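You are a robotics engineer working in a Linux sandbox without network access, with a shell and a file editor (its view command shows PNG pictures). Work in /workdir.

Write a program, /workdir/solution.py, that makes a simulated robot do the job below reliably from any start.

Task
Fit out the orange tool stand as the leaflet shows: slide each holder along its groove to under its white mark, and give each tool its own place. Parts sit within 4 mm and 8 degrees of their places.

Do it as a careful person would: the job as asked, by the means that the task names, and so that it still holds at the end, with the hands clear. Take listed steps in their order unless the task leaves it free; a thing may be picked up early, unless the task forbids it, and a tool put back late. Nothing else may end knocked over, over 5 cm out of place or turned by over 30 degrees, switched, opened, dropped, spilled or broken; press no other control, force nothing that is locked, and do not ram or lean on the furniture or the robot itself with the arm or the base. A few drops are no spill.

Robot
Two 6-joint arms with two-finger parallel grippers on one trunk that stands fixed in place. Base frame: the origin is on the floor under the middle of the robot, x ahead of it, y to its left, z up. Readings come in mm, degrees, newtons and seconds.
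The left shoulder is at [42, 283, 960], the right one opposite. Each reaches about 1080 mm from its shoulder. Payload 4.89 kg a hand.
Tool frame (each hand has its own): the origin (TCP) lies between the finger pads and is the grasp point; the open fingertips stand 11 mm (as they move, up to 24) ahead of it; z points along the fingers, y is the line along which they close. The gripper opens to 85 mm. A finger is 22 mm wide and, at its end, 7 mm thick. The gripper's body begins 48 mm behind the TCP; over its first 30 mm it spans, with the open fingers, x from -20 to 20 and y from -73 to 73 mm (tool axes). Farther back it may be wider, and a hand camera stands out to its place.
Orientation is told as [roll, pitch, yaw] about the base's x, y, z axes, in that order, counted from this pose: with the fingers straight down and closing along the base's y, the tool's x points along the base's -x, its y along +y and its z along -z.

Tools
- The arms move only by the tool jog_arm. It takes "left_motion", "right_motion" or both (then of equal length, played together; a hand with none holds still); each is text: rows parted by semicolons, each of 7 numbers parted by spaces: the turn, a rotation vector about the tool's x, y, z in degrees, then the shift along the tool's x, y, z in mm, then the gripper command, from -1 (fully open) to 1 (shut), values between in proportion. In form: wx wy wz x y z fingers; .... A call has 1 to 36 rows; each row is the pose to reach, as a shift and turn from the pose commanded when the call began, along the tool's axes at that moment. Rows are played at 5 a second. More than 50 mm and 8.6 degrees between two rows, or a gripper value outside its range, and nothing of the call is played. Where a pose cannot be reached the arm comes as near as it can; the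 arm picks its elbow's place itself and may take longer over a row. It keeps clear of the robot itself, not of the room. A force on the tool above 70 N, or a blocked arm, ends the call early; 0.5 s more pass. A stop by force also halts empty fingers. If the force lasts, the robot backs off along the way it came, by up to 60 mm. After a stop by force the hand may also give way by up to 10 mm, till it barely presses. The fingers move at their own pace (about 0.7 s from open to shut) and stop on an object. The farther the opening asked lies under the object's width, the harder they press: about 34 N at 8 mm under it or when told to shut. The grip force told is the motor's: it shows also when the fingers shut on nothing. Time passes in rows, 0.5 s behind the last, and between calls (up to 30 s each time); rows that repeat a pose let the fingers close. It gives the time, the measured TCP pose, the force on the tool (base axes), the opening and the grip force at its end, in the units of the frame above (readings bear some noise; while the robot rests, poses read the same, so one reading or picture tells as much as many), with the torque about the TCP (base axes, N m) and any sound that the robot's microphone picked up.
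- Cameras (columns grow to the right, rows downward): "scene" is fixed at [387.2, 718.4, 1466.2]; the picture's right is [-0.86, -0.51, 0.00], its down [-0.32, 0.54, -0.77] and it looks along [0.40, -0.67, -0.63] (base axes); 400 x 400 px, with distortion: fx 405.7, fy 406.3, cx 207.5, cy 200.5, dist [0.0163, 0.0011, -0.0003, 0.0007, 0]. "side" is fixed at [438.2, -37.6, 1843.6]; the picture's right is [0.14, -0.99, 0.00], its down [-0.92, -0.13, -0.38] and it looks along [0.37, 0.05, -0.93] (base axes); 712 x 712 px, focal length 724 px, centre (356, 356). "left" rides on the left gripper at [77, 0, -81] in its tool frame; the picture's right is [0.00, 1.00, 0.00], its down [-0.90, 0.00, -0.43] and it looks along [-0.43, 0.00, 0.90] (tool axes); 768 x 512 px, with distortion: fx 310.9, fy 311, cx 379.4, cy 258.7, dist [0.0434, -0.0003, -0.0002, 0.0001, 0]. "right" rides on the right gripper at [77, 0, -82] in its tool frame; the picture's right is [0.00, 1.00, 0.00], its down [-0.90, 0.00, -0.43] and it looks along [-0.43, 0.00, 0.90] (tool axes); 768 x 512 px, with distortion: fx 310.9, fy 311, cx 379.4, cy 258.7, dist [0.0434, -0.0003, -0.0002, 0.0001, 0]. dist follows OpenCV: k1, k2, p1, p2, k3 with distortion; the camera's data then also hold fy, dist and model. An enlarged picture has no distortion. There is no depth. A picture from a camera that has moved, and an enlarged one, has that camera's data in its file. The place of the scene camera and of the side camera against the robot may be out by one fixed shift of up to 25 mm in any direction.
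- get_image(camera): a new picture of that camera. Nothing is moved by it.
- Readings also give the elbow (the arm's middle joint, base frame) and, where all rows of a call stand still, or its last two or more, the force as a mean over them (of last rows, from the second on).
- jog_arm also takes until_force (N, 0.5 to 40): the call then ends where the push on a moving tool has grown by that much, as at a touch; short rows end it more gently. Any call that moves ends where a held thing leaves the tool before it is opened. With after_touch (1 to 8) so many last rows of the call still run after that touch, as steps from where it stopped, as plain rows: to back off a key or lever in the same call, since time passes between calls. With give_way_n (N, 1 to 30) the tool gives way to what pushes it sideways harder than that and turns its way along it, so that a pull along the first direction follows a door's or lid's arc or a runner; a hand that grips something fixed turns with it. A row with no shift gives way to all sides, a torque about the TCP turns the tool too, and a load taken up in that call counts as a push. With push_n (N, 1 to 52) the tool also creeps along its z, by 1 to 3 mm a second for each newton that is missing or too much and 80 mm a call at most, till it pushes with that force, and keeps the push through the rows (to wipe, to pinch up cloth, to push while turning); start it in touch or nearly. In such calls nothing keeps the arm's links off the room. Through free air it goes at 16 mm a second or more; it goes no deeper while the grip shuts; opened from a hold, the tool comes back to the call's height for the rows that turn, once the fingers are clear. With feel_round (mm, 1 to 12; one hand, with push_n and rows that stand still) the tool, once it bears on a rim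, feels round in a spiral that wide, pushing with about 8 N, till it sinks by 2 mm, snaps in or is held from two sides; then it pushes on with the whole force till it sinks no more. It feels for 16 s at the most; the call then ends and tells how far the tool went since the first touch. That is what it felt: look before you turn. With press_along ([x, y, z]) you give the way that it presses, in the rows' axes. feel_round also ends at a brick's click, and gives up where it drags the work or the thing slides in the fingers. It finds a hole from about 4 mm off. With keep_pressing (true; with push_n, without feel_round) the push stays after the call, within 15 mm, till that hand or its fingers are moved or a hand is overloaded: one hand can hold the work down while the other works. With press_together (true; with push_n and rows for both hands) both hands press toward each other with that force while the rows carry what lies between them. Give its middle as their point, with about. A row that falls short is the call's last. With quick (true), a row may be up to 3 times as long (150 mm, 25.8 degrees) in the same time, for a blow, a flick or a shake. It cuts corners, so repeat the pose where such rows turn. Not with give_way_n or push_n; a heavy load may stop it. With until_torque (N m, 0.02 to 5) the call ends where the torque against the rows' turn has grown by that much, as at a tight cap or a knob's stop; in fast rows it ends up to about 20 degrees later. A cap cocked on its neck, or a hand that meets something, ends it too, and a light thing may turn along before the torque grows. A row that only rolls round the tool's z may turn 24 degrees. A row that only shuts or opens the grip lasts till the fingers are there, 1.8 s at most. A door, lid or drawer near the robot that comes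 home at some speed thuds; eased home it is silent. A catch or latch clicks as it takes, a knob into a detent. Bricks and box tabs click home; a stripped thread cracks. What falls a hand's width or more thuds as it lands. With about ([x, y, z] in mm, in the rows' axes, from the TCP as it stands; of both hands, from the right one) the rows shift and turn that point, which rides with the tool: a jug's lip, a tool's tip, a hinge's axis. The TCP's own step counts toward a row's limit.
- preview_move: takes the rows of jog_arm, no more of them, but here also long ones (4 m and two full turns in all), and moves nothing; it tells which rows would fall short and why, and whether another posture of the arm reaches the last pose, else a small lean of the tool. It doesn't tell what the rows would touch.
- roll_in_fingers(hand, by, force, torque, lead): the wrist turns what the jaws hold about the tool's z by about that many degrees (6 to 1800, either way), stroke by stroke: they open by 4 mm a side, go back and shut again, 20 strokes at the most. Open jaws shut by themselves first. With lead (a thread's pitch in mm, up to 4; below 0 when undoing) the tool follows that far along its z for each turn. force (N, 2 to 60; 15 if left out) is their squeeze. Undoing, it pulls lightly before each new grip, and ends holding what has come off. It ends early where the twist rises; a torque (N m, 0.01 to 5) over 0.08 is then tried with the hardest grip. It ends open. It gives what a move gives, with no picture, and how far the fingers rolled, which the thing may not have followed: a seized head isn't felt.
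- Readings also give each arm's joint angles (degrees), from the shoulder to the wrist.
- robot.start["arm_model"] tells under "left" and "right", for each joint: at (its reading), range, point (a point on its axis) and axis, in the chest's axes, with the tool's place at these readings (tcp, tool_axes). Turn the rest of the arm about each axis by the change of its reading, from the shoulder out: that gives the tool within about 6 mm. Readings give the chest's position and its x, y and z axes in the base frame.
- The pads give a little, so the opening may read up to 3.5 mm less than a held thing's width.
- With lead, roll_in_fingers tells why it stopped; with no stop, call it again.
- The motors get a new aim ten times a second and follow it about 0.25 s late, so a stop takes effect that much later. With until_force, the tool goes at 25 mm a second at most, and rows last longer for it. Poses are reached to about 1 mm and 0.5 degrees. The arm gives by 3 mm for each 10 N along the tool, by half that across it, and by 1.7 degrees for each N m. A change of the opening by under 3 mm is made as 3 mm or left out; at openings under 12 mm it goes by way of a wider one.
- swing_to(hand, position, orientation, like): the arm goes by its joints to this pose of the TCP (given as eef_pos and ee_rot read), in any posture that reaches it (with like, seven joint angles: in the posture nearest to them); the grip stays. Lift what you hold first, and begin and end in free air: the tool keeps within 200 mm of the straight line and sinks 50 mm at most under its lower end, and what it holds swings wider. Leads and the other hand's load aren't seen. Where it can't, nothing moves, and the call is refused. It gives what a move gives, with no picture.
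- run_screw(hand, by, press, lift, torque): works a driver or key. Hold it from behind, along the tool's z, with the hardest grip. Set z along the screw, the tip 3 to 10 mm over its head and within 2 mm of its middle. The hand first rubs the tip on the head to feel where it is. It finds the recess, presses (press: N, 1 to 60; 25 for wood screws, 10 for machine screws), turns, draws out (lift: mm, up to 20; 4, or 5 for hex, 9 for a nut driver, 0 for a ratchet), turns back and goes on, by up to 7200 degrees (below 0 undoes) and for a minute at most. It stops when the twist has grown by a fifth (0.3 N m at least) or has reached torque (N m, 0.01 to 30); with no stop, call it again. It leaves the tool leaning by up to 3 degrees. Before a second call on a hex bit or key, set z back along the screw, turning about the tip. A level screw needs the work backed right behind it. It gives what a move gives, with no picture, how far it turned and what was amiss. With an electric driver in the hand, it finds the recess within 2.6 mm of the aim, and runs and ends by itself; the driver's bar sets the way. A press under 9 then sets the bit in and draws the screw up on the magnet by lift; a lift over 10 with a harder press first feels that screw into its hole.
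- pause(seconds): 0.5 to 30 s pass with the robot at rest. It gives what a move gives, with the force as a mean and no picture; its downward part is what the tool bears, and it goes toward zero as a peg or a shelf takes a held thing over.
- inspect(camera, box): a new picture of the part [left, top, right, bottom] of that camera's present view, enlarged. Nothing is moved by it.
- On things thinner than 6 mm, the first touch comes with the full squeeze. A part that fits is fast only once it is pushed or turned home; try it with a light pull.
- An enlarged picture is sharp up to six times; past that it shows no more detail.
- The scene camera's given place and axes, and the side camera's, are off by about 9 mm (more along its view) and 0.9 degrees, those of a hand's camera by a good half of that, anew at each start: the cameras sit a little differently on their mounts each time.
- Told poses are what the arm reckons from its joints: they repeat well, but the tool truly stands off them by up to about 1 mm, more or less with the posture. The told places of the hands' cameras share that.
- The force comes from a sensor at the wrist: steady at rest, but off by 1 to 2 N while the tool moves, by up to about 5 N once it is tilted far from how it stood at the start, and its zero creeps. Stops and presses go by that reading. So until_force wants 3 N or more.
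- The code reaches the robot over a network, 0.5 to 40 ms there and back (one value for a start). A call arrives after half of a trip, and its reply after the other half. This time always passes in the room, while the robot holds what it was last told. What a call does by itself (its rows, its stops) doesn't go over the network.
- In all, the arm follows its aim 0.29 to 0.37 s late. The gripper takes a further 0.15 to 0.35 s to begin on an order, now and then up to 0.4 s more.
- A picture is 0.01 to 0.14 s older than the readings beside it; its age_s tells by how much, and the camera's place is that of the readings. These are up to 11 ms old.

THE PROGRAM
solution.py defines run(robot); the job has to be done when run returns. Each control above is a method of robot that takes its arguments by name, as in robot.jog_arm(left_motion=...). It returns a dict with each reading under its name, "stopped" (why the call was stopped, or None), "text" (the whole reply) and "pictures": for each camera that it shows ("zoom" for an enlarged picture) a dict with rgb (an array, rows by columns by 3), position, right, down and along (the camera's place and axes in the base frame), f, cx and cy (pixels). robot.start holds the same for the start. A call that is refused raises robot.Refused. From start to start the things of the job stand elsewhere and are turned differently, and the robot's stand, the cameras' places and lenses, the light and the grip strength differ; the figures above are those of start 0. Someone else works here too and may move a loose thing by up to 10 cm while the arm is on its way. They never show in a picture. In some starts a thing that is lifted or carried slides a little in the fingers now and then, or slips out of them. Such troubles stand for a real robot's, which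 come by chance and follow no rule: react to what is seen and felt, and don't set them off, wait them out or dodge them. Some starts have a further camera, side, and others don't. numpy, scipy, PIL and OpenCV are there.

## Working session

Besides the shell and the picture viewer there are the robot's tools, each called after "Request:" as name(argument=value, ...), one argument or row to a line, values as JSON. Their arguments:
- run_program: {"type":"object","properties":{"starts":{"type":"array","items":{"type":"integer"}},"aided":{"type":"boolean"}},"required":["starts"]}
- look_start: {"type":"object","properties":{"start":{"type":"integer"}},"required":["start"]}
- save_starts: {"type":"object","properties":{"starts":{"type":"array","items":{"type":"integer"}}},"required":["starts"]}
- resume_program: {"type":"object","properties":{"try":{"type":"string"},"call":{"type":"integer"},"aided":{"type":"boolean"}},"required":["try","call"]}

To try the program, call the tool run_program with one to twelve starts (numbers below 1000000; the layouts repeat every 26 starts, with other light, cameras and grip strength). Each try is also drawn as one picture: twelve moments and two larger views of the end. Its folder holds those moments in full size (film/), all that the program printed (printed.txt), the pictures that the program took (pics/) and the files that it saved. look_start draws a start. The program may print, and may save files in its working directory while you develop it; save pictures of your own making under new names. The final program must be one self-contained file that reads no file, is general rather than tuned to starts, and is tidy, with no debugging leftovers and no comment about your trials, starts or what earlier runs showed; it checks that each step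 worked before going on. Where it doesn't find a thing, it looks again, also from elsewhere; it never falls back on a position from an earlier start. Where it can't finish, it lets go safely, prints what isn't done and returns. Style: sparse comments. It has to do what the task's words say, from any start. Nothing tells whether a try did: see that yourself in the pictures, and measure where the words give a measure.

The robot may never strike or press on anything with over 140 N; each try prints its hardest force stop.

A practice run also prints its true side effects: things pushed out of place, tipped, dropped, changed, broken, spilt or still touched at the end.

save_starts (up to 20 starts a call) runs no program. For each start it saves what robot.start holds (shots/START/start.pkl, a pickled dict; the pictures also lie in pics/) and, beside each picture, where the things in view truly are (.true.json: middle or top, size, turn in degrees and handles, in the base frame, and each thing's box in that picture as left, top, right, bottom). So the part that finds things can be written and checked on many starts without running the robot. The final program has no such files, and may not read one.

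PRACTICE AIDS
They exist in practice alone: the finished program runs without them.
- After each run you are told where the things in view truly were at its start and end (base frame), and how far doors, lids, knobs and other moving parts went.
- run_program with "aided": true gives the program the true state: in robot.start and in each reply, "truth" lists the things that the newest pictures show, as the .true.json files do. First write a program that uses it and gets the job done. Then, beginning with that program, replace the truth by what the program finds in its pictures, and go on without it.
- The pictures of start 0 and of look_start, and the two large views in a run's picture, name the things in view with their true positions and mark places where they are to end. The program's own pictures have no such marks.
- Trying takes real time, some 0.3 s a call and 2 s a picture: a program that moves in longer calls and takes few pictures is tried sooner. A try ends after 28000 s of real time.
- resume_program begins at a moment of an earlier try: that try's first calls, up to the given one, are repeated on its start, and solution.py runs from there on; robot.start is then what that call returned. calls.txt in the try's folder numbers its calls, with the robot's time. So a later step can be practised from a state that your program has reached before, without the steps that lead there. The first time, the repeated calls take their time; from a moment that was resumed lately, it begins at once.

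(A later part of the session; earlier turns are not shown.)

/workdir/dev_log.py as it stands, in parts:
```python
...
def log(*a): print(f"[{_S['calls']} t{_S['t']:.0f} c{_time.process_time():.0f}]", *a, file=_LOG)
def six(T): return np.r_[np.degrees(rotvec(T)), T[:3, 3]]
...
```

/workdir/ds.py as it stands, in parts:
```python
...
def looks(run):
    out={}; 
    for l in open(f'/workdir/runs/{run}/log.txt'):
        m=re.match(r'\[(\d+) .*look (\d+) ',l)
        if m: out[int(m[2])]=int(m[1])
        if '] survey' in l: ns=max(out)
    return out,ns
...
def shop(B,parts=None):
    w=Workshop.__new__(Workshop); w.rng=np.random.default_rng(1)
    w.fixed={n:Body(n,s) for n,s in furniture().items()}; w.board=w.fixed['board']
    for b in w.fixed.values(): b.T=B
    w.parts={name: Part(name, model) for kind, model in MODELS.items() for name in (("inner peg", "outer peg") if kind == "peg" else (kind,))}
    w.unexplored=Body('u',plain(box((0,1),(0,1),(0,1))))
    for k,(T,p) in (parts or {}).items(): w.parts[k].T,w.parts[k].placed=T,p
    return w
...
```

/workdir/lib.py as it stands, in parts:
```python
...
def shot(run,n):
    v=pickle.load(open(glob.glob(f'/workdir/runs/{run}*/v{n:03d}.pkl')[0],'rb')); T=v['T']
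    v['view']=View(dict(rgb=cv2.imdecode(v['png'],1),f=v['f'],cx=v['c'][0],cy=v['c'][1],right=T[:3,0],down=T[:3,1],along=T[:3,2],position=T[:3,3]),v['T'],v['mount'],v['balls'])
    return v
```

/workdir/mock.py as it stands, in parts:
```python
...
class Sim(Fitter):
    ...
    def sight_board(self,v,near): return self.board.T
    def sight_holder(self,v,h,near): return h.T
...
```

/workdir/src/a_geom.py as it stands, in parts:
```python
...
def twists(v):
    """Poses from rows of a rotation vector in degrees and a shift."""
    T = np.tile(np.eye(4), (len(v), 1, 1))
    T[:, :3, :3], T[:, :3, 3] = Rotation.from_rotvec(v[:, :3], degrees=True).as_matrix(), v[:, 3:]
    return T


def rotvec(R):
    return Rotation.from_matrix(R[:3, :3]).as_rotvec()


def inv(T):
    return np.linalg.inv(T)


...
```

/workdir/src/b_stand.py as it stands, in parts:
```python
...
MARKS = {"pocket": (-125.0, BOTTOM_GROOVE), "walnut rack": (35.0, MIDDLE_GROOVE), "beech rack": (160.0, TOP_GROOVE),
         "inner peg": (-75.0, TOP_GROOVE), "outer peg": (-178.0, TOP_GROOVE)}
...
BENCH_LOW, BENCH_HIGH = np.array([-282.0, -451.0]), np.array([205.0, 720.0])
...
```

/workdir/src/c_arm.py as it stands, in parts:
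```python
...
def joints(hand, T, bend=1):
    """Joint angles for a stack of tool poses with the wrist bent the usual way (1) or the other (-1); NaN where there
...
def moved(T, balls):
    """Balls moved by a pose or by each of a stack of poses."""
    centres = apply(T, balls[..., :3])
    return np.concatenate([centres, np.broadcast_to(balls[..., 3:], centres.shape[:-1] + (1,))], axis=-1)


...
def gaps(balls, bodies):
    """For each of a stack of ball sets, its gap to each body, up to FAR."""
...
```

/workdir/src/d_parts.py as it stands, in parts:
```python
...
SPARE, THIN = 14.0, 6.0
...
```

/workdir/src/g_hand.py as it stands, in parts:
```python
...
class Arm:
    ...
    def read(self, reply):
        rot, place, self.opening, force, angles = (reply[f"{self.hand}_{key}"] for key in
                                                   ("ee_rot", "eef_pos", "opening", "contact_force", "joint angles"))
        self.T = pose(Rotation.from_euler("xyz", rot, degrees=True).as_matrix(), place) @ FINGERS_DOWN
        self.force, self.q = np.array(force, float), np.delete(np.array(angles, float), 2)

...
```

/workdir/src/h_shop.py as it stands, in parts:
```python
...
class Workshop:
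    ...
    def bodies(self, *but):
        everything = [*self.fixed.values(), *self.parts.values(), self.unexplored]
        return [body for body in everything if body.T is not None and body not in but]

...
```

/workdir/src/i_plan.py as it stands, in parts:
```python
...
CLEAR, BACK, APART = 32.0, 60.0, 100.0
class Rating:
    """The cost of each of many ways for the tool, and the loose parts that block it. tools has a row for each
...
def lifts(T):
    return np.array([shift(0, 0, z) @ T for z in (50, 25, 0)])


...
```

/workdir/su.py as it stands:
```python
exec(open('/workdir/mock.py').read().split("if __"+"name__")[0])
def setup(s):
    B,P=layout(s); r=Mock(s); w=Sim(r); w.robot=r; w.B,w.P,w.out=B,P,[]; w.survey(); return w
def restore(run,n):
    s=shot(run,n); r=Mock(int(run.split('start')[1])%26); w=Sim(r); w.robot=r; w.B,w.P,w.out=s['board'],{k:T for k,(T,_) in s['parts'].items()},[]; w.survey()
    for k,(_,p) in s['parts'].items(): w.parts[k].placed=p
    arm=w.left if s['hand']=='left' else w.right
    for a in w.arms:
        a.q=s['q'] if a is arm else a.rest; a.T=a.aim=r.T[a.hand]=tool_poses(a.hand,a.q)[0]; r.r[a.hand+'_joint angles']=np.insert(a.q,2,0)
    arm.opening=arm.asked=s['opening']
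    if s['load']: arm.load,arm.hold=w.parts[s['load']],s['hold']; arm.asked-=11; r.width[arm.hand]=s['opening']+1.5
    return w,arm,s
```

```bash
cd /workdir && cat lib.py | head -60; cat > t50.py <<'E'
exec(open('/workdir/ds.py').read())
# t50.py run holder from to : the holder's offset in each look
run,name=sys.argv[1:3]; L,_=looks(run)
T={}
for l in open(f'/workdir/runs/{run}/log.txt'):
    m=re.match(r'\[(\d+) t(\d+) .*look (\d+) ',l)
    if m: T[int(m[3])]=int(m[2])
for n in range(int(sys.argv[3]),int(sys.argv[4])+1):
    s=shot(run,n); w=shop(s['board'],s['parts']); h=w.parts[name]
    for k in (('gold centre','black centre','silver centre') if 'walnut' in name else ('red tool','green tool','blue tool')): h.tenants.append(w.parts[k])
    if h.T is None: continue
    r=w.sight_holder(s['view'],h,h.middle)
    if r is not None:
        loc=inv(w.sight_board(s['view'],h.middle))@r
        print(n,L[n],T[n],s['hand'][0],round((inv(w.board.T)@h.T)[1,3]-MARKS[name][0],1),np.round(np.degrees(rotvec(loc)),1),flush=True)
E
python3 t50.py 038_start9 "walnut rack" 30 101
```

```text
import glob,json,sys,time,os
for _f in sorted(glob.glob('/workdir/src/[a-k]_*.py')): exec(compile(open(_f).read(),_f,'exec'))
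from mont import mont
MODELS=models(); SHAPES={k:m.shape for k,m in MODELS.items()}
np.set_printoptions(precision=2,suppress=True,linewidth=200)
def picture(f):
    j=json.load(open(f[:-4]+'.json')); j['rgb']=cv2.imread(f)[...,::-1]; return j
def overlay(view,shape,T,others=(),crop=True,size=500,flip=True):
    im=(255*(view.rgb[...,::-1]/255.)**0.7).astype(np.uint8).copy()
    i=shape.visible(apply(inv(T),view.T[:3,3])); P=apply(T,shape.points[i]); P=P[view.shows(P,others)]
    px=view.project(P)
    lo=np.maximum(px.min(0)-15,0).astype(int) if crop and len(px) else np.zeros(2,int); hi=np.minimum(px.max(0)+15,view.size).astype(int) if crop and len(px) else view.size
    s=size/max(hi-lo); im=cv2.resize(im[lo[1]:hi[1],lo[0]:hi[0]],None,fx=s,fy=s,interpolation=cv2.INTER_CUBIC)
    for p in (px-lo+0.5)*s-0.5: cv2.circle(im,(int(p[0]*16),int(p[1]*16)),14,(0,255,0),-1,cv2.LINE_AA,4)
    return im[::-1,::-1].copy() if flip else im
def six(T): return np.r_[np.degrees(rotvec(T)),T[:3,3]]
import pickle,tr
def survey(run):
    d=pickle.load(open(glob.glob(f'/workdir/runs/{run}/survey.pkl')[0],'rb')); M=d['mounts']; V=[]
    for v in d['views']:
        T=v['told']; V.append(View(dict(rgb=cv2.imdecode(v['png'],1),f=v['f'],cx=v['c'][0],cy=v['c'][1],right=T[:3,0],down=T[:3,1],along=T[:3,2],position=T[:3,3]),T@inv(CAMERA),M[v['hand']],v['balls']))
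    return V,M,d['board']
def truth(s):
    d={}
    for k in (s%26,s%26+26,s%26+52,s%26+78):
        for t in tr.truth(k):
            if not any(o['name']==t['name'] and np.abs(np.subtract(o['centre'],t['centre'])).max()<4 for o in d.values()): d[(t['name'],tuple(t['centre']))]=t
    if s%26==5: d['x']=dict(name='silver cone centre',centre=[963,269,780],yaw=-88)
    return list(d.values())
def true_stand(s):
    t=[t for t in truth(s) if 'disc' in t['name']][0]; c=t['centre']; return shift(c[0],c[1],740)@turn(EZ,t['yaw']+90)@shift(95,365,0)
STARTS=range(26)
NAMES={'beech tool rack':'beech rack','walnut centre rack':'walnut rack','slatwall peg':'peg','black slatwall pocket':'pocket','red bradawl':'red tool','green scriber':'green tool','blue file':'blue tool','silver cone centre':'silver centre','black cup centre':'black centre','gold ring centre':'gold centre','small sanding disc':'disc','yellow tape roll':'tape','small cork block':'cork block'}
def true_poses(s,dz=0):
    out=[]
    for t in truth(s):
        n=NAMES.get(t['name'])
        if not n: continue
        R=turn(EZ,t['yaw']+90)
        if n=='peg': R=R@turn(EY,-5.4)
        if 'tool' in n: R=R@turn(EY,-90)@turn(EZ,90)
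        if n=='cork block': R=R@turn(EZ,-90)@turn(EX,90)@turn(EZ,90)
        if n=='disc': R=R@turn(EY,-90)
        out.append((n,shift(np.array(t['centre'])+[0,0,dz])@R@shift(-SHAPES[n].middle)))
    return out
def support(view,shape,T,others=(),size=300,flip=True):
    im=(255*(view.rgb[...,::-1]/255.)**0.7).astype(np.uint8).copy()
    m=Match(view,shape,T,others,1.25)
    if len(m.index)<2: return np.zeros((size,size,3),np.uint8)
    c=m.pull(apply(T,m.points),0.5)[2]; px=m.pixels
    lo=np.maximum(px.min(0)-15,0).astype(int); hi=np.minimum(px.max(0)+15,view.size).astype(int)
    s=size/max(hi-lo); im=cv2.resize(im[lo[1]:hi[1],lo[0]:hi[0]],None,fx=s,fy=s,interpolation=cv2.INTER_CUBIC)
    for p,k in zip((px-lo+0.5)*s-0.5,c): cv2.circle(im,(int(p[0]*16),int(p[1]*16)),20,(0,int(255*min(1,1.5*k)),int(255*min(1,2-2*k))),-1,cv2.LINE_AA,4)
    if flip: im=im[::-1,::-1].copy()
    cv2.putText(im,f'{m.weight@c/m.weight.sum():.2f} {m.weight.sum():.0f}',(3,14),0,0.5,(255,255,0),1)
    return im
def topview(bodies,B,balls=None,scale=0.62,label=''):
    W,H=int(1100*scale),int(560*scale); im=np.full((H,W,3),255,np.uint8)
    px=lambda P: np.int32(np.c_[(600-P[:,1])*scale,(260-P[:,0])*scale])
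    for b in bodies:
36 142 336 l 175.5 [ 0.  -0.9 -0.1]
37 151 360 l -0.1 [-0.  -1.4 -0.1]
39 162 392 l 0.0 [ 0.1 -2.  -0.1]
40 171 406 l 0.1 [ 0.  -1.6  0. ]
42 185 436 l 0.3 [-0.  -1.6 -0.1]
43 194 450 l 0.2 [-0.  -1.5 -0. ]
47 212 507 l 0.7 [-0.1 -1.1  0. ]
48 221 522 l 0.2 [-0.1 -1.6 -0.1]
49 230 539 l 0.2 [ 0.  -1.8 -0. ]
61 296 667 l -0.2 [-0.1 -1.4  0.1]
64 318 711 l 0.1 [-0.1 -1.5  0. ]
67 340 753 l 0.6 [-0.1 -1.6  0. ]
69 352 778 r 0.2 [ 0.  -1.4  0. ]
71 358 795 r 0.1 [ 0.1 -1.6  0. ]
72 359 795 r 0.1 [ 0.1 -1.6  0. ]
73 364 806 r 0.0 [ 0.  -1.7 -0.1]
74 366 810 r 0.0 [ 0.  -0.8  0. ]
75 375 824 r -8.0 [ 0.1 -1.5  0. ]
77 381 842 r -9.3 [ 0.1 -1.3 -0. ]
78 382 842 r -9.5 [ 0.1 -1.3  0.1]
79 387 848 r -21.0 [ 0.  -1.9  0.1]
81 400 875 r 12.9 [-0.  -1.4  0. ]
84 420 916 r 34.7 [ 0.  -1.7  0. ]
85 429 929 r 44.3 [ 0.  -1.5  0.1]
86 437 947 r 31.8 [ 0.1 -0.8 -0.2]
87 439 953 r 24.7 [ 0.  -1.4  0. ]
88 440 953 r 23.8 [-0.  -1.3  0. ]
89 442 956 r 20.5 [ 0.1 -1.2 -0.3]
90 450 971 r 22.8 [ 0.   0.2 -0. ]
91 462 1003 r -17.1 [-0.  -1.7 -0. ]
92 471 1023 r -23.0 [-0.1 -2.  -0. ]
93 480 1044 r 4.3 [ 0.  -1.8 -0.1]
94 489 1063 r 18.0 [-0.  -1.7 -0. ]
95 503 1105 l 0.7 [ 0.  -1.7 -0. ]
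96 504 1105 l 0.6 [ 0.  -1.8 -0. ]
97 505 1105 l 0.6 [ 0.  -1.7 -0. ]
98 506 1105 l 0.6 [ 0.  -1.8 -0. ]
99 508 1108 l 0.2 [ 0.  -1.8 -0.2]
100 517 1124 l 1.0 [-0.1 -1.5  0.1]
101 525 1141 l 0.3 [-0.  -1.6 -0.1]
```

```bash
cd /workdir && BARE=1 python3 t40.py 038_start9 850 35 865 85 49 73 85 89 90 91 92 93 94 95 97 117 && echo ok
```

```text
ok
```

View /tmp/m.png

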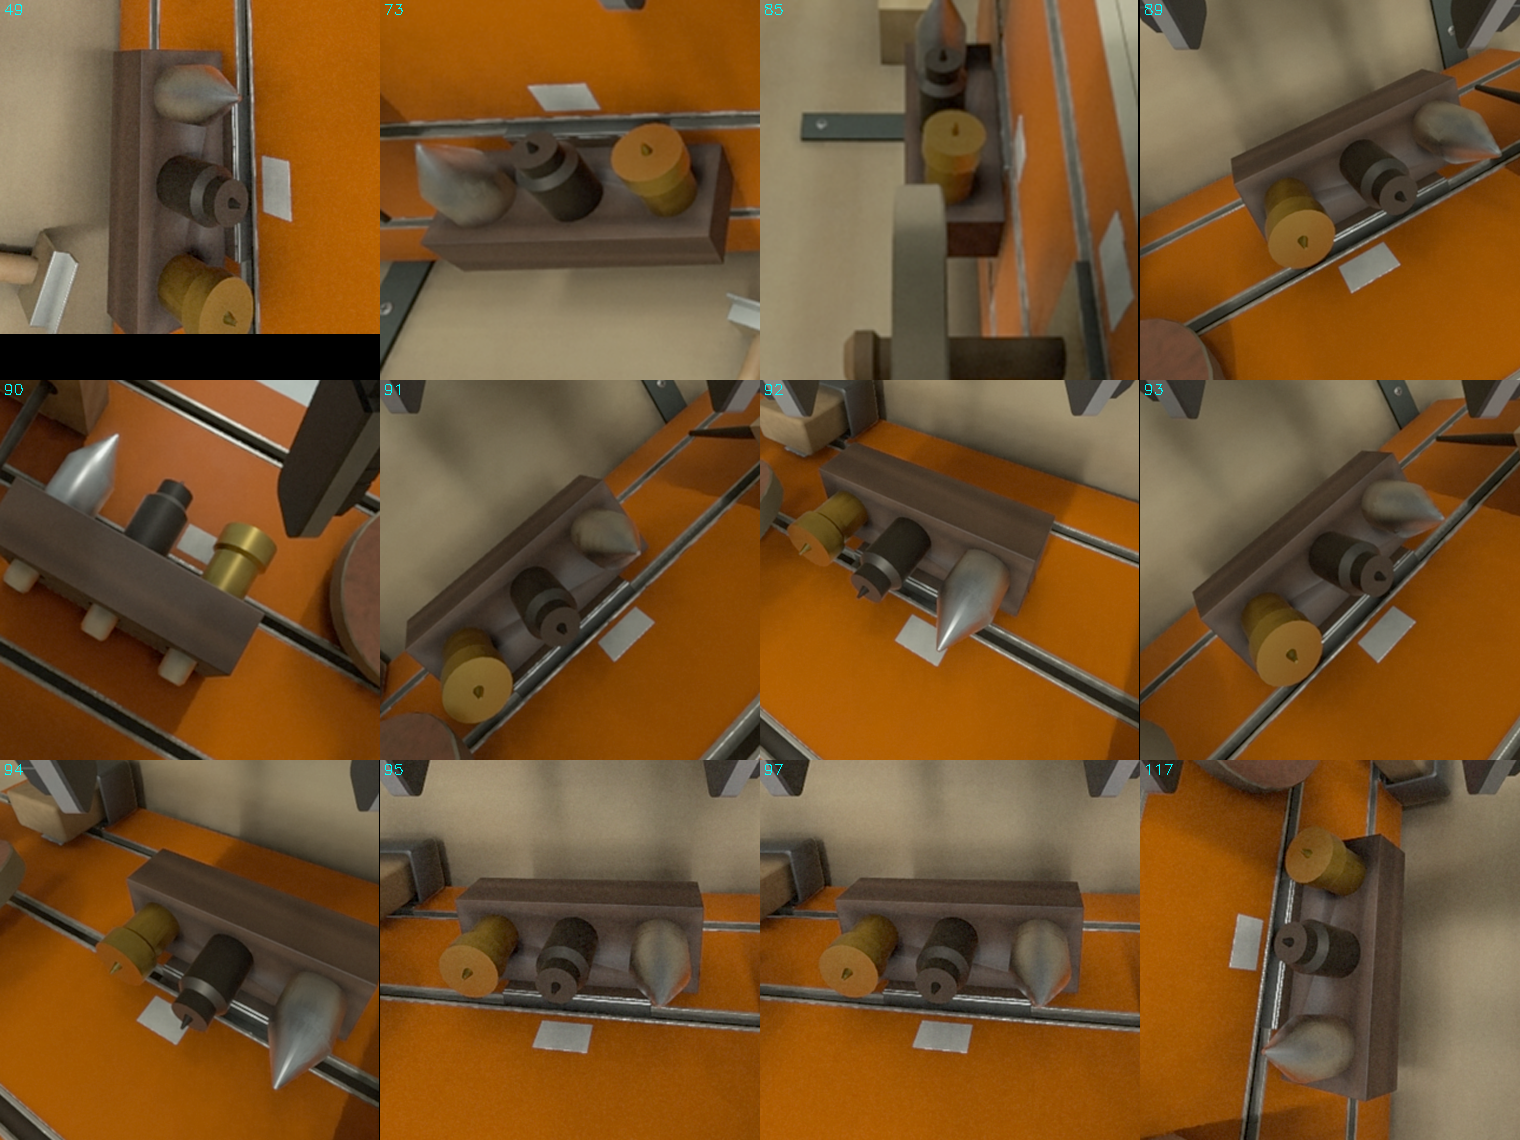

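```bash
cd /workdir && cat mock.py | head -150; cat src/c_arm.py | sed -n 1,145p
```

```text
exec(open('/workdir/lib.py').read())
class Mock:
    def __init__(self,s=0):
        self.start=pickle.load(open(f'/workdir/shots/{s}/start.pkl','rb')); self.r={k:v for k,v in self.start.items() if k!='pictures'}; self.width={h:0 for h in HANDS}; self.rows=0; self.calls=0; self.bad=[]
        self.T={h:pose(Rotation.from_euler('xyz',self.r[h+'_ee_rot'],degrees=True).as_matrix(),self.r[h+'_eef_pos'])@FINGERS_DOWN for h in HANDS}
    def jog_arm(self,**k):
        h='left' if 'left_motion' in k else 'right'; rows=np.array([list(map(float,r.split())) for r in k[h+'_motion'].split(';')]); self.rows+=len(rows)+2.5; self.calls+=1
        P=self.T[h]@twists(rows[:,:6]); prev=self.T[h]
        for T in P:
            d,a=apart(prev,T); prev=T
            if d>50 or a>8.6: raise RuntimeError(f'row too long {d} {a}')
        q=joints(h,P,np.sign(self.r[h+'_joint angles'][5]))
        if np.isnan(q).any():
            global LEAST_BEND; LEAST_BEND-=1; q=joints(h,P,np.sign(self.r[h+'_joint angles'][5])); LEAST_BEND+=1
        if np.isnan(q).any(): self.bad.append('unreachable')
        T=self.T[h]=P[-1]; r=self.r
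        r[h+'_eef_pos']=T[:3,3]; r[h+'_ee_rot']=Rotation.from_matrix((T@inv(FINGERS_DOWN))[:3,:3]).as_euler('xyz',degrees=True)
        if not np.isnan(q[-1,0]): r[h+'_joint angles']=np.insert(q[-1],2,0)
        o=42.5*(1-rows[-1,6]); r[h+'_opening']=max(o,self.width[h]-1.5); r['stopped']=None
        return r
    class Refused(Exception): pass
    def swing_to(self,hand,position,orientation,like):
        r=self.r; self.calls+=1; self.rows+=10; self.swings=getattr(self,'swings',0)+1
        r[hand+'_eef_pos'],r[hand+'_ee_rot'],r[hand+'_joint angles']=position,orientation,like; self.T[hand]=tool_poses(hand,np.delete(like,2))[0]; r['stopped']=None; return r
def layout(s):
    P={}; pegs=['inner peg','outer peg']
    for n,T in true_poses(s):
        if n=='peg':
            if any(apart(P[k],T)[0]<5 for k in P if 'peg' in k): continue
            n=pegs.pop(0)
        P[n]=T
    return true_stand(s),P
class Sim(Fitter):
    def survey(self):
        for b in self.fixed.values(): b.T=self.B
        for n,p in self.parts.items(): p.T=self.P.get(n)
        self.choose_rests()
    def confirm(self,*a): pass
    def sight_load(self,arm,v): arm.load.T=arm.T@arm.hold
    def sight_board(self,v,near): return self.board.T
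    def sight_holder(self,v,h,near): return h.T
    def check(self,step):
        if isinstance(step,Hang): step.part.move(self.board.T@hung(step.part.name,(inv(self.board.T)@step.part.T)[1,3]))
    def lose(self,p): self.out.append(f'~{p.name.split()[0]}{apply(inv(self.B),p.middle)[:2].astype(int)}')
    def seek(self,p): raise Trouble(f'no {p.name}')
    def grasp(self,p):
        self.robot.width[p.arm.hand]=p.width; self.out.append(f'{"H" if p.arm.other.load else p.part.name.split()[0]}:{p.arm.hand[0]}{p.cost:.0f}{"f" if p.arm.q[4]<0 else ""}'); super().grasp(p)
    def let_go(self,arm,*a):
        self.robot.width[arm.hand]=0; super().let_go(arm,*a)
        if arm.q[4]<0: self.out.append('f')
    def set_down(self,arm,*a):
        p=arm.load; super().set_down(arm,*a); self.out.append(f'>{apply(inv(self.B),p.middle)[:2].astype(int)}')
    def recover(self,t): self.out.append('?'+str(t)[4:40]+'?'); super().recover(t)
    def push(self,*a):
        super().push(*a); self.out.append('push')
Arm.look=lambda *a,**k: None
Arm.feel=lambda self,d: self.line(shift(45*d)@self.aim)
def _lower(self,shop,arm):
    tool=self.sight(shop,arm); arm.reach(tool(shift(0,0,self.depth+6)@self.place)); arm.line(tool(self.place),5)
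Lower.deliver=_lower
def simulate(B,P,tag):
    global print
    r=Mock(tag if isinstance(tag,int) else 0); w=Sim(r); w.robot=r; w.B,w.P,w.out=B,P,[]; t=time.time(); _p=print
    print=lambda *a: w.out.append('!!'+str(a[0]).split('because')[-1]) if 'is not up' not in a[0] else None
    try: w.fit_out()
    except Trouble as e: w.out.append('CRASH '+str(e))
    finally:
        print=_p; print(tag,f'{time.time()-t:.0f}s sim{r.rows/5:.0f} calls{r.calls}',' '.join(w.out),set(r.bad) or '', 'LEFT',[n for n,p in w.parts.items() if not p.placed],flush=True)
    return w
if __name__=='__main__':
    for s in map(int,sys.argv[1:]): simulate(*layout(s),s)


# ---------------------------------------------------------------- the arms
# Joint angles are reckoned for the left arm; the right one is its mirror image.

SHOULDER = np.array([60.0, 420.0, 960.0])
JOINT_LOW = np.array([-100.0, -60, 9, -60, -158, -172])
JOINT_HIGH = np.array([110.0, 108, 158, 268, 158, 172])
LEAST_BEND = 16.0
FLIP = {"left": np.eye(4), "right": np.diag([1.0, -1, 1, 1])}
FINGERS_DOWN = pose(np.diag([-1.0, 1, -1]))
CAMERA = shift(77, 0, -81) @ turn(EY, -25.45) @ turn(EZ, 90)
WIDE_OPEN = 85.0


def chain(q):
    """For rows of joint angles: elbow, forearm's end, wrist, the elbow's axis and the tool's pose."""
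    q1, q2, q3, q4, q5, q6 = np.radians(q).T[..., None]
    u, v = np.cos(q1) * EX - np.sin(q1) * EY, np.sin(q1) * EX + np.cos(q1) * EY
    elbow = SHOULDER + 425 * (np.sin(q2) * u + np.cos(q2) * EZ)
    end = elbow + 392 * (np.sin(q2 + q3) * u + np.cos(q2 + q3) * EZ)
    a = q2 + q3 - q4
    w = np.cos(a) * u - np.sin(a) * EZ
    wrist = end - 134 * v + 100 * w
    z = -np.sin(q5) * (np.sin(a) * u + np.cos(a) * EZ) - np.cos(q5) * v
    x = np.sin(q6) * np.cross(z, w) - np.cos(q6) * w
    T = np.tile(np.eye(4), (len(q), 1, 1))
    T[:, :3] = np.stack([x, np.cross(z, x), z, wrist + 242 * z], axis=-1)
    return elbow, end, wrist, v, T


def tool_poses(hand, q):
    return FLIP[hand] @ chain(np.atleast_2d(q))[-1] @ FLIP[hand]


def joints(hand, T, bend=1):
    """Joint angles for a stack of tool poses with the wrist bent the usual way (1) or the other (-1); NaN where there
    are none."""
    T = FLIP[hand] @ np.reshape(T, (-1, 4, 4)) @ FLIP[hand]
    x, z = T[:, :3, 0], T[:, :3, 2]
    wrist = T[:, :3, 3] - 242 * z - SHOULDER
    with np.errstate(invalid="ignore"):
        q1 = -np.arctan2(wrist[:, 1], wrist[:, 0]) - np.arcsin(134 / norm(wrist[:, :2]))
        u = np.c_[np.cos(q1), -np.sin(q1), 0 * q1]
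        q5 = bend * np.arccos(np.sum(z * np.cross(u, EZ), axis=1))
        a = np.arctan2(-bend * np.sum(z * u, axis=1), -bend * z[:, 2])
        w = np.cos(a)[:, None] * u - np.sin(a)[:, None] * EZ
        q6 = np.arctan2(np.sum(x * np.cross(z, w), axis=1), -np.sum(x * w, axis=1))
        end = wrist - 100 * w
        out, up = np.sum(end * u, axis=1), end[:, 2]
        q3 = np.arccos((out ** 2 + up ** 2 - 425 ** 2 - 392 ** 2) / (2 * 425 * 392))
        q2 = np.arctan2(out, up) - np.arctan2(392 * np.sin(q3), 425 + 392 * np.cos(q3))
        q = np.degrees(np.c_[q1, q2, q3, (q2 + q3 - a + 1.2) % (2 * np.pi) - 1.2, q5, q6])
        q[~np.all((q >= JOINT_LOW) & (q <= JOINT_HIGH), axis=1) | (np.abs(q[:, 4]) < LEAST_BEND)] = np.nan
    return q


def reachable(hand, T):
    return ~np.isnan(joints(hand, T)[:, 0]) | ~np.isnan(joints(hand, T, -1)[:, 0])


def strain(q):
    """Grows from 0 toward 1 as a joint nears its limit or the arm or its wrist stretches out."""
    room = np.minimum(q - JOINT_LOW, JOINT_HIGH - q) / (10, 8, 25, 10, 15, 6)
    return np.clip(1 - np.minimum(room.min(axis=-1), (np.abs(q[..., 4]) - LEAST_BEND) / 15), 0, 1)


def fingertip(opening):
    return np.sqrt(57.5 ** 2 - (opening / 2 - 5.7) ** 2) - 33


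def gripper_balls(opening):
    """The gripper with its camera as rows of x, y, z and radius."""
    y, tip = opening / 2, fingertip(opening)
    outer, knuckle = (y + 19, tip - 51), (56 + 0.07 * opening, -64 - 0.27 * opening)
    links = [((y + 3.75, tip - 3.75), (y + 3.75, tip - 34), 7, (-7.3, -2.4, 2.4, 7.3), 3.75),
             ((y + 0.6, tip - 0.6), (y + 6.9, tip - 0.6), 2, (-10.4, 0, 10.4), 0.6),
             ((y + 9, tip - 12.5), outer, 6, (-6, 0, 6), 6.5),
             ((13.2, -77.5), (y + 7.5, tip - 44.5), 5, (-13, 0, 13), 6.5),
             (outer, knuckle, 4, (-4, 4), 9), (knuckle, (34, -86), 3, (0,), 12)]
    rows = [(x, side * b, c, r) for start, end, count, across, r in links
            for b, c in np.linspace(start, end, count) for x in across for side in (-1, 1)]
    rows += [(0, b, -69, 20) for b in (-20, 0, 20)] + [(0, 0, c, 39) for c in (-108, -128, -150)]
    return np.array(rows + [(84, 0, -98, 24), (57, 0, -113, 22), (-44, 0, -105, 25)])


GRIPPER, FINGER_BALLS = np.array([gripper_balls(w) for w in np.arange(86.0)]), 104


def gripper(opening):
    return GRIPPER[np.clip(np.round(opening), 0, 85).astype(int)]


def moved(T, balls):
    """Balls moved by a pose or by each of a stack of poses."""
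    centres = apply(T, balls[..., :3])
    return np.concatenate([centres, np.broadcast_to(balls[..., 3:], centres.shape[:-1] + (1,))], axis=-1)


def arm_balls(hand, q):
    """The links of the arm for rows of joint angles, from the shoulder out."""
    elbow, end, wrist, v, T = chain(q)
    z, knee = T[:, :3, 2], end - 134 * v
    links = [(SHOULDER - 138 * v, elbow - 138 * v, 7, 64), (elbow - 70 * v, elbow, 2, 62),
             (elbow - 7 * v, 1.04 * end - 0.04 * elbow - 7 * v, 11, 55), (end + 14 * v, knee, 5, 44),
             (1.22 * knee - 0.22 * wrist, wrist, 4, 44), (wrist - 22 * z, wrist + 68 * z, 4, 43)]
    centres = np.concatenate([np.linspace(a, b, n, axis=1) for a, b, n, _ in links], axis=1)
    radii = np.concatenate([np.full(n, r) for _, _, n, r in links])
    return np.dstack([centres * np.diag(FLIP[hand])[:3], np.tile(radii, (len(q), 1))])


def ball_gaps(a, b):
    """The least gap between two sets of balls, for each of a stack of them."""
    return (norm(a[..., None, :3] - b[..., None, :, :3]) - a[..., None, 3] - b[..., None, :, 3]).min(axis=(-1, -2))


FAR = 30.0


class Body:
    """A shape and, once it has been seen, its pose in the base frame."""

    def __init__(self, name, shape, T=None):
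        self.name, self.shape, self.T = name, shape, T


def gaps(balls, bodies):
    """For each of a stack of ball sets, its gap to each body, up to FAR."""
    result = np.full((len(balls), len(bodies)), FAR)
    if not balls.size:
        return result
    reach = balls[..., 3:] + FAR
    low, high = balls[..., :3] - reach, balls[..., :3] + reach
    lowest, highest = low.min(axis=1), high.max(axis=1)
    for k, body in enumerate(bodies):
        extent = apply(body.T, body.shape.extent)
        a, b = extent.min(0), extent.max(0)
        rows = np.flatnonzero(np.all((lowest < b) & (highest > a), axis=1))
        if len(rows):
            i, j = np.nonzero(low[rows, :, 2] < b[2])
            i = rows[i]
            near = np.all((low[i, j] < b) & (high[i, j] > a), axis=1)
            i, j = i[near], j[near]
            np.minimum.at(result[:, k], i, body.shape.distance(apply(inv(body.T), balls[i, j, :3])) - balls[i, j, 3])
    return result
```

```bash
cd /workdir && cat > t51.py <<'E'
exec(open('/workdir/su.py').read())
w,arm,s=restore('038_start24',27)
part=arm.load; count=6000; self=w; self.lanes.T=self.board.T
print(six(arm.hold), [six(r) for r in part.model.rests], part.shape.radius)
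for rest in part.model.rests:
    low, high = BENCH_LOW + part.shape.radius + 12, (120, 500)
    spots = np.c_[np.zeros((count, 2)), self.rng.uniform(-180, 180, count), self.rng.uniform(low, high, (count, 2)), np.zeros(count)]
    spots = self.board.T @ twists(spots) @ rest @ part.model.symmetries[self.rng.integers(len(part.model.symmetries), size=count)]
    spots = spots[~np.isnan(joints(arm.hand, spots @ inv(arm.hold))[:, 0])]; print(len(spots)); spots=spots[:1500]
    print('down', ((spots@inv(arm.hold))[:,2,2]<-0.3).sum())
    balls = moved(spots, part.model.balls[::1 + len(part.model.balls) // 40] + (0, 0, 0, 25))
    room = gaps(balls, self.bodies(part, self.fixed["bench"]) + [self.lanes]).min(axis=1) + 25
    print((room>10).sum())
    spots=spots[room>10]
    rating = Rating(self, arm, part, lifts(spots) @ inv(arm.hold), arm.opening, arm.opening + SPARE, CLEAR)
    print(np.sort(rating.cost)[:10], np.sort(rating.cost+20*rating.blocked.any(axis=1))[:10])
E
python3 t51.py; cat t48.py t49.py
```

```text
[-103.81  -96.43   45.54   35.05    0.18   58.68] [array([90.  , -0.  ,  0.  ,  0.  , 40.  , 10.65]), array([  0., 180.,   0.,  -0.,   0.,  74.])] 79.95311125903731
2306
down 1138
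53
[0.62 9.73  inf  inf  inf  inf  inf  inf  inf  inf] [ 0.62 29.73   inf   inf   inf   inf   inf   inf   inf   inf]
1117
down 0
298
[inf inf inf inf inf inf inf inf inf inf] [inf inf inf inf inf inf inf inf inf inf]
exec(open('/workdir/su.py').read())
def show(w,part,tag):
    t=time.time(); ways,costs=landings(w,part); t1=time.time()
    print(tag,part.name,apply(inv(w.B),part.middle).round(),len(ways),f'{t1-t:.1f}s', len(ways) and ((ways[np.argmin(costs)]@w.B[:3,:3]).round(),costs.min().round(1)))
    if not len(ways): return
    for arm in w.arms:
        t=time.time(); s=stroke(w,arm,part,ways,costs)
        print('  ',arm.hand,f'{time.time()-t:.1f}s',s and (s.cost.round(1),(s.way@w.B[:3,:3]).round(),(inv(w.B)@s.tools[1])[:3,2].round(2),[b.name for b in s.blockers]))
    return ways,costs
if __name__=='__main__':
  for run,n,name in ('037_start14',44,'black centre'),('037_start14',64,'green tool'),('034_start23',39,'silver centre'):
    w,arm,s=restore(run,n); part=w.parts[name]
    if part.T is None: print('none'); continue
    show(w,part,run)
    if 'tool' in name: t=time.time(); p=any_pick(w,part); print('  pick',p and (p.cost,p.width,p.blockers),time.time()-t)
exec(open('/workdir/t48.py').read().split("if __"+"name__")[0])
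for s,name,upto in (15,'gold centre',3),(24,'walnut rack',2):
    w=setup(s); part=w.parts[name]
    for st in w.steps[:upto]: st.part.T,st.part.placed=st.goal,True
    ways,costs=show(w,part,s)
    file=w.parts['blue tool']; G,W,own=file.model.grasps
    reach=apply(inv(G),[file.shape.low*EZ])[:,0]
    for arm in w.arms:
        o=Options(w,arm,file,lifts(file.T),BACK); c=o.cost+own-reach[:,2]/6
        for k in np.argsort(c)[:4]:
            i=o.best(k); p=Pick(arm,file,c[k],o.hands[i],inv(o.hands[i]),W[k],[(o.rating,i)]); t=time.time(); r=stroke(w,arm,part,ways,costs,p)
            print('   ',arm.hand,reach[k].round(),c[k].round(1),[b.name for b in p.blockers],f'{time.time()-t:.1f}s',r and (r.cost.round(1),(r.way@w.B[:3,:3]).round(),(inv(w.B)@r.tools[1]@p.hold)[:3,2].round(2),[b.name for b in r.blockers]))
```

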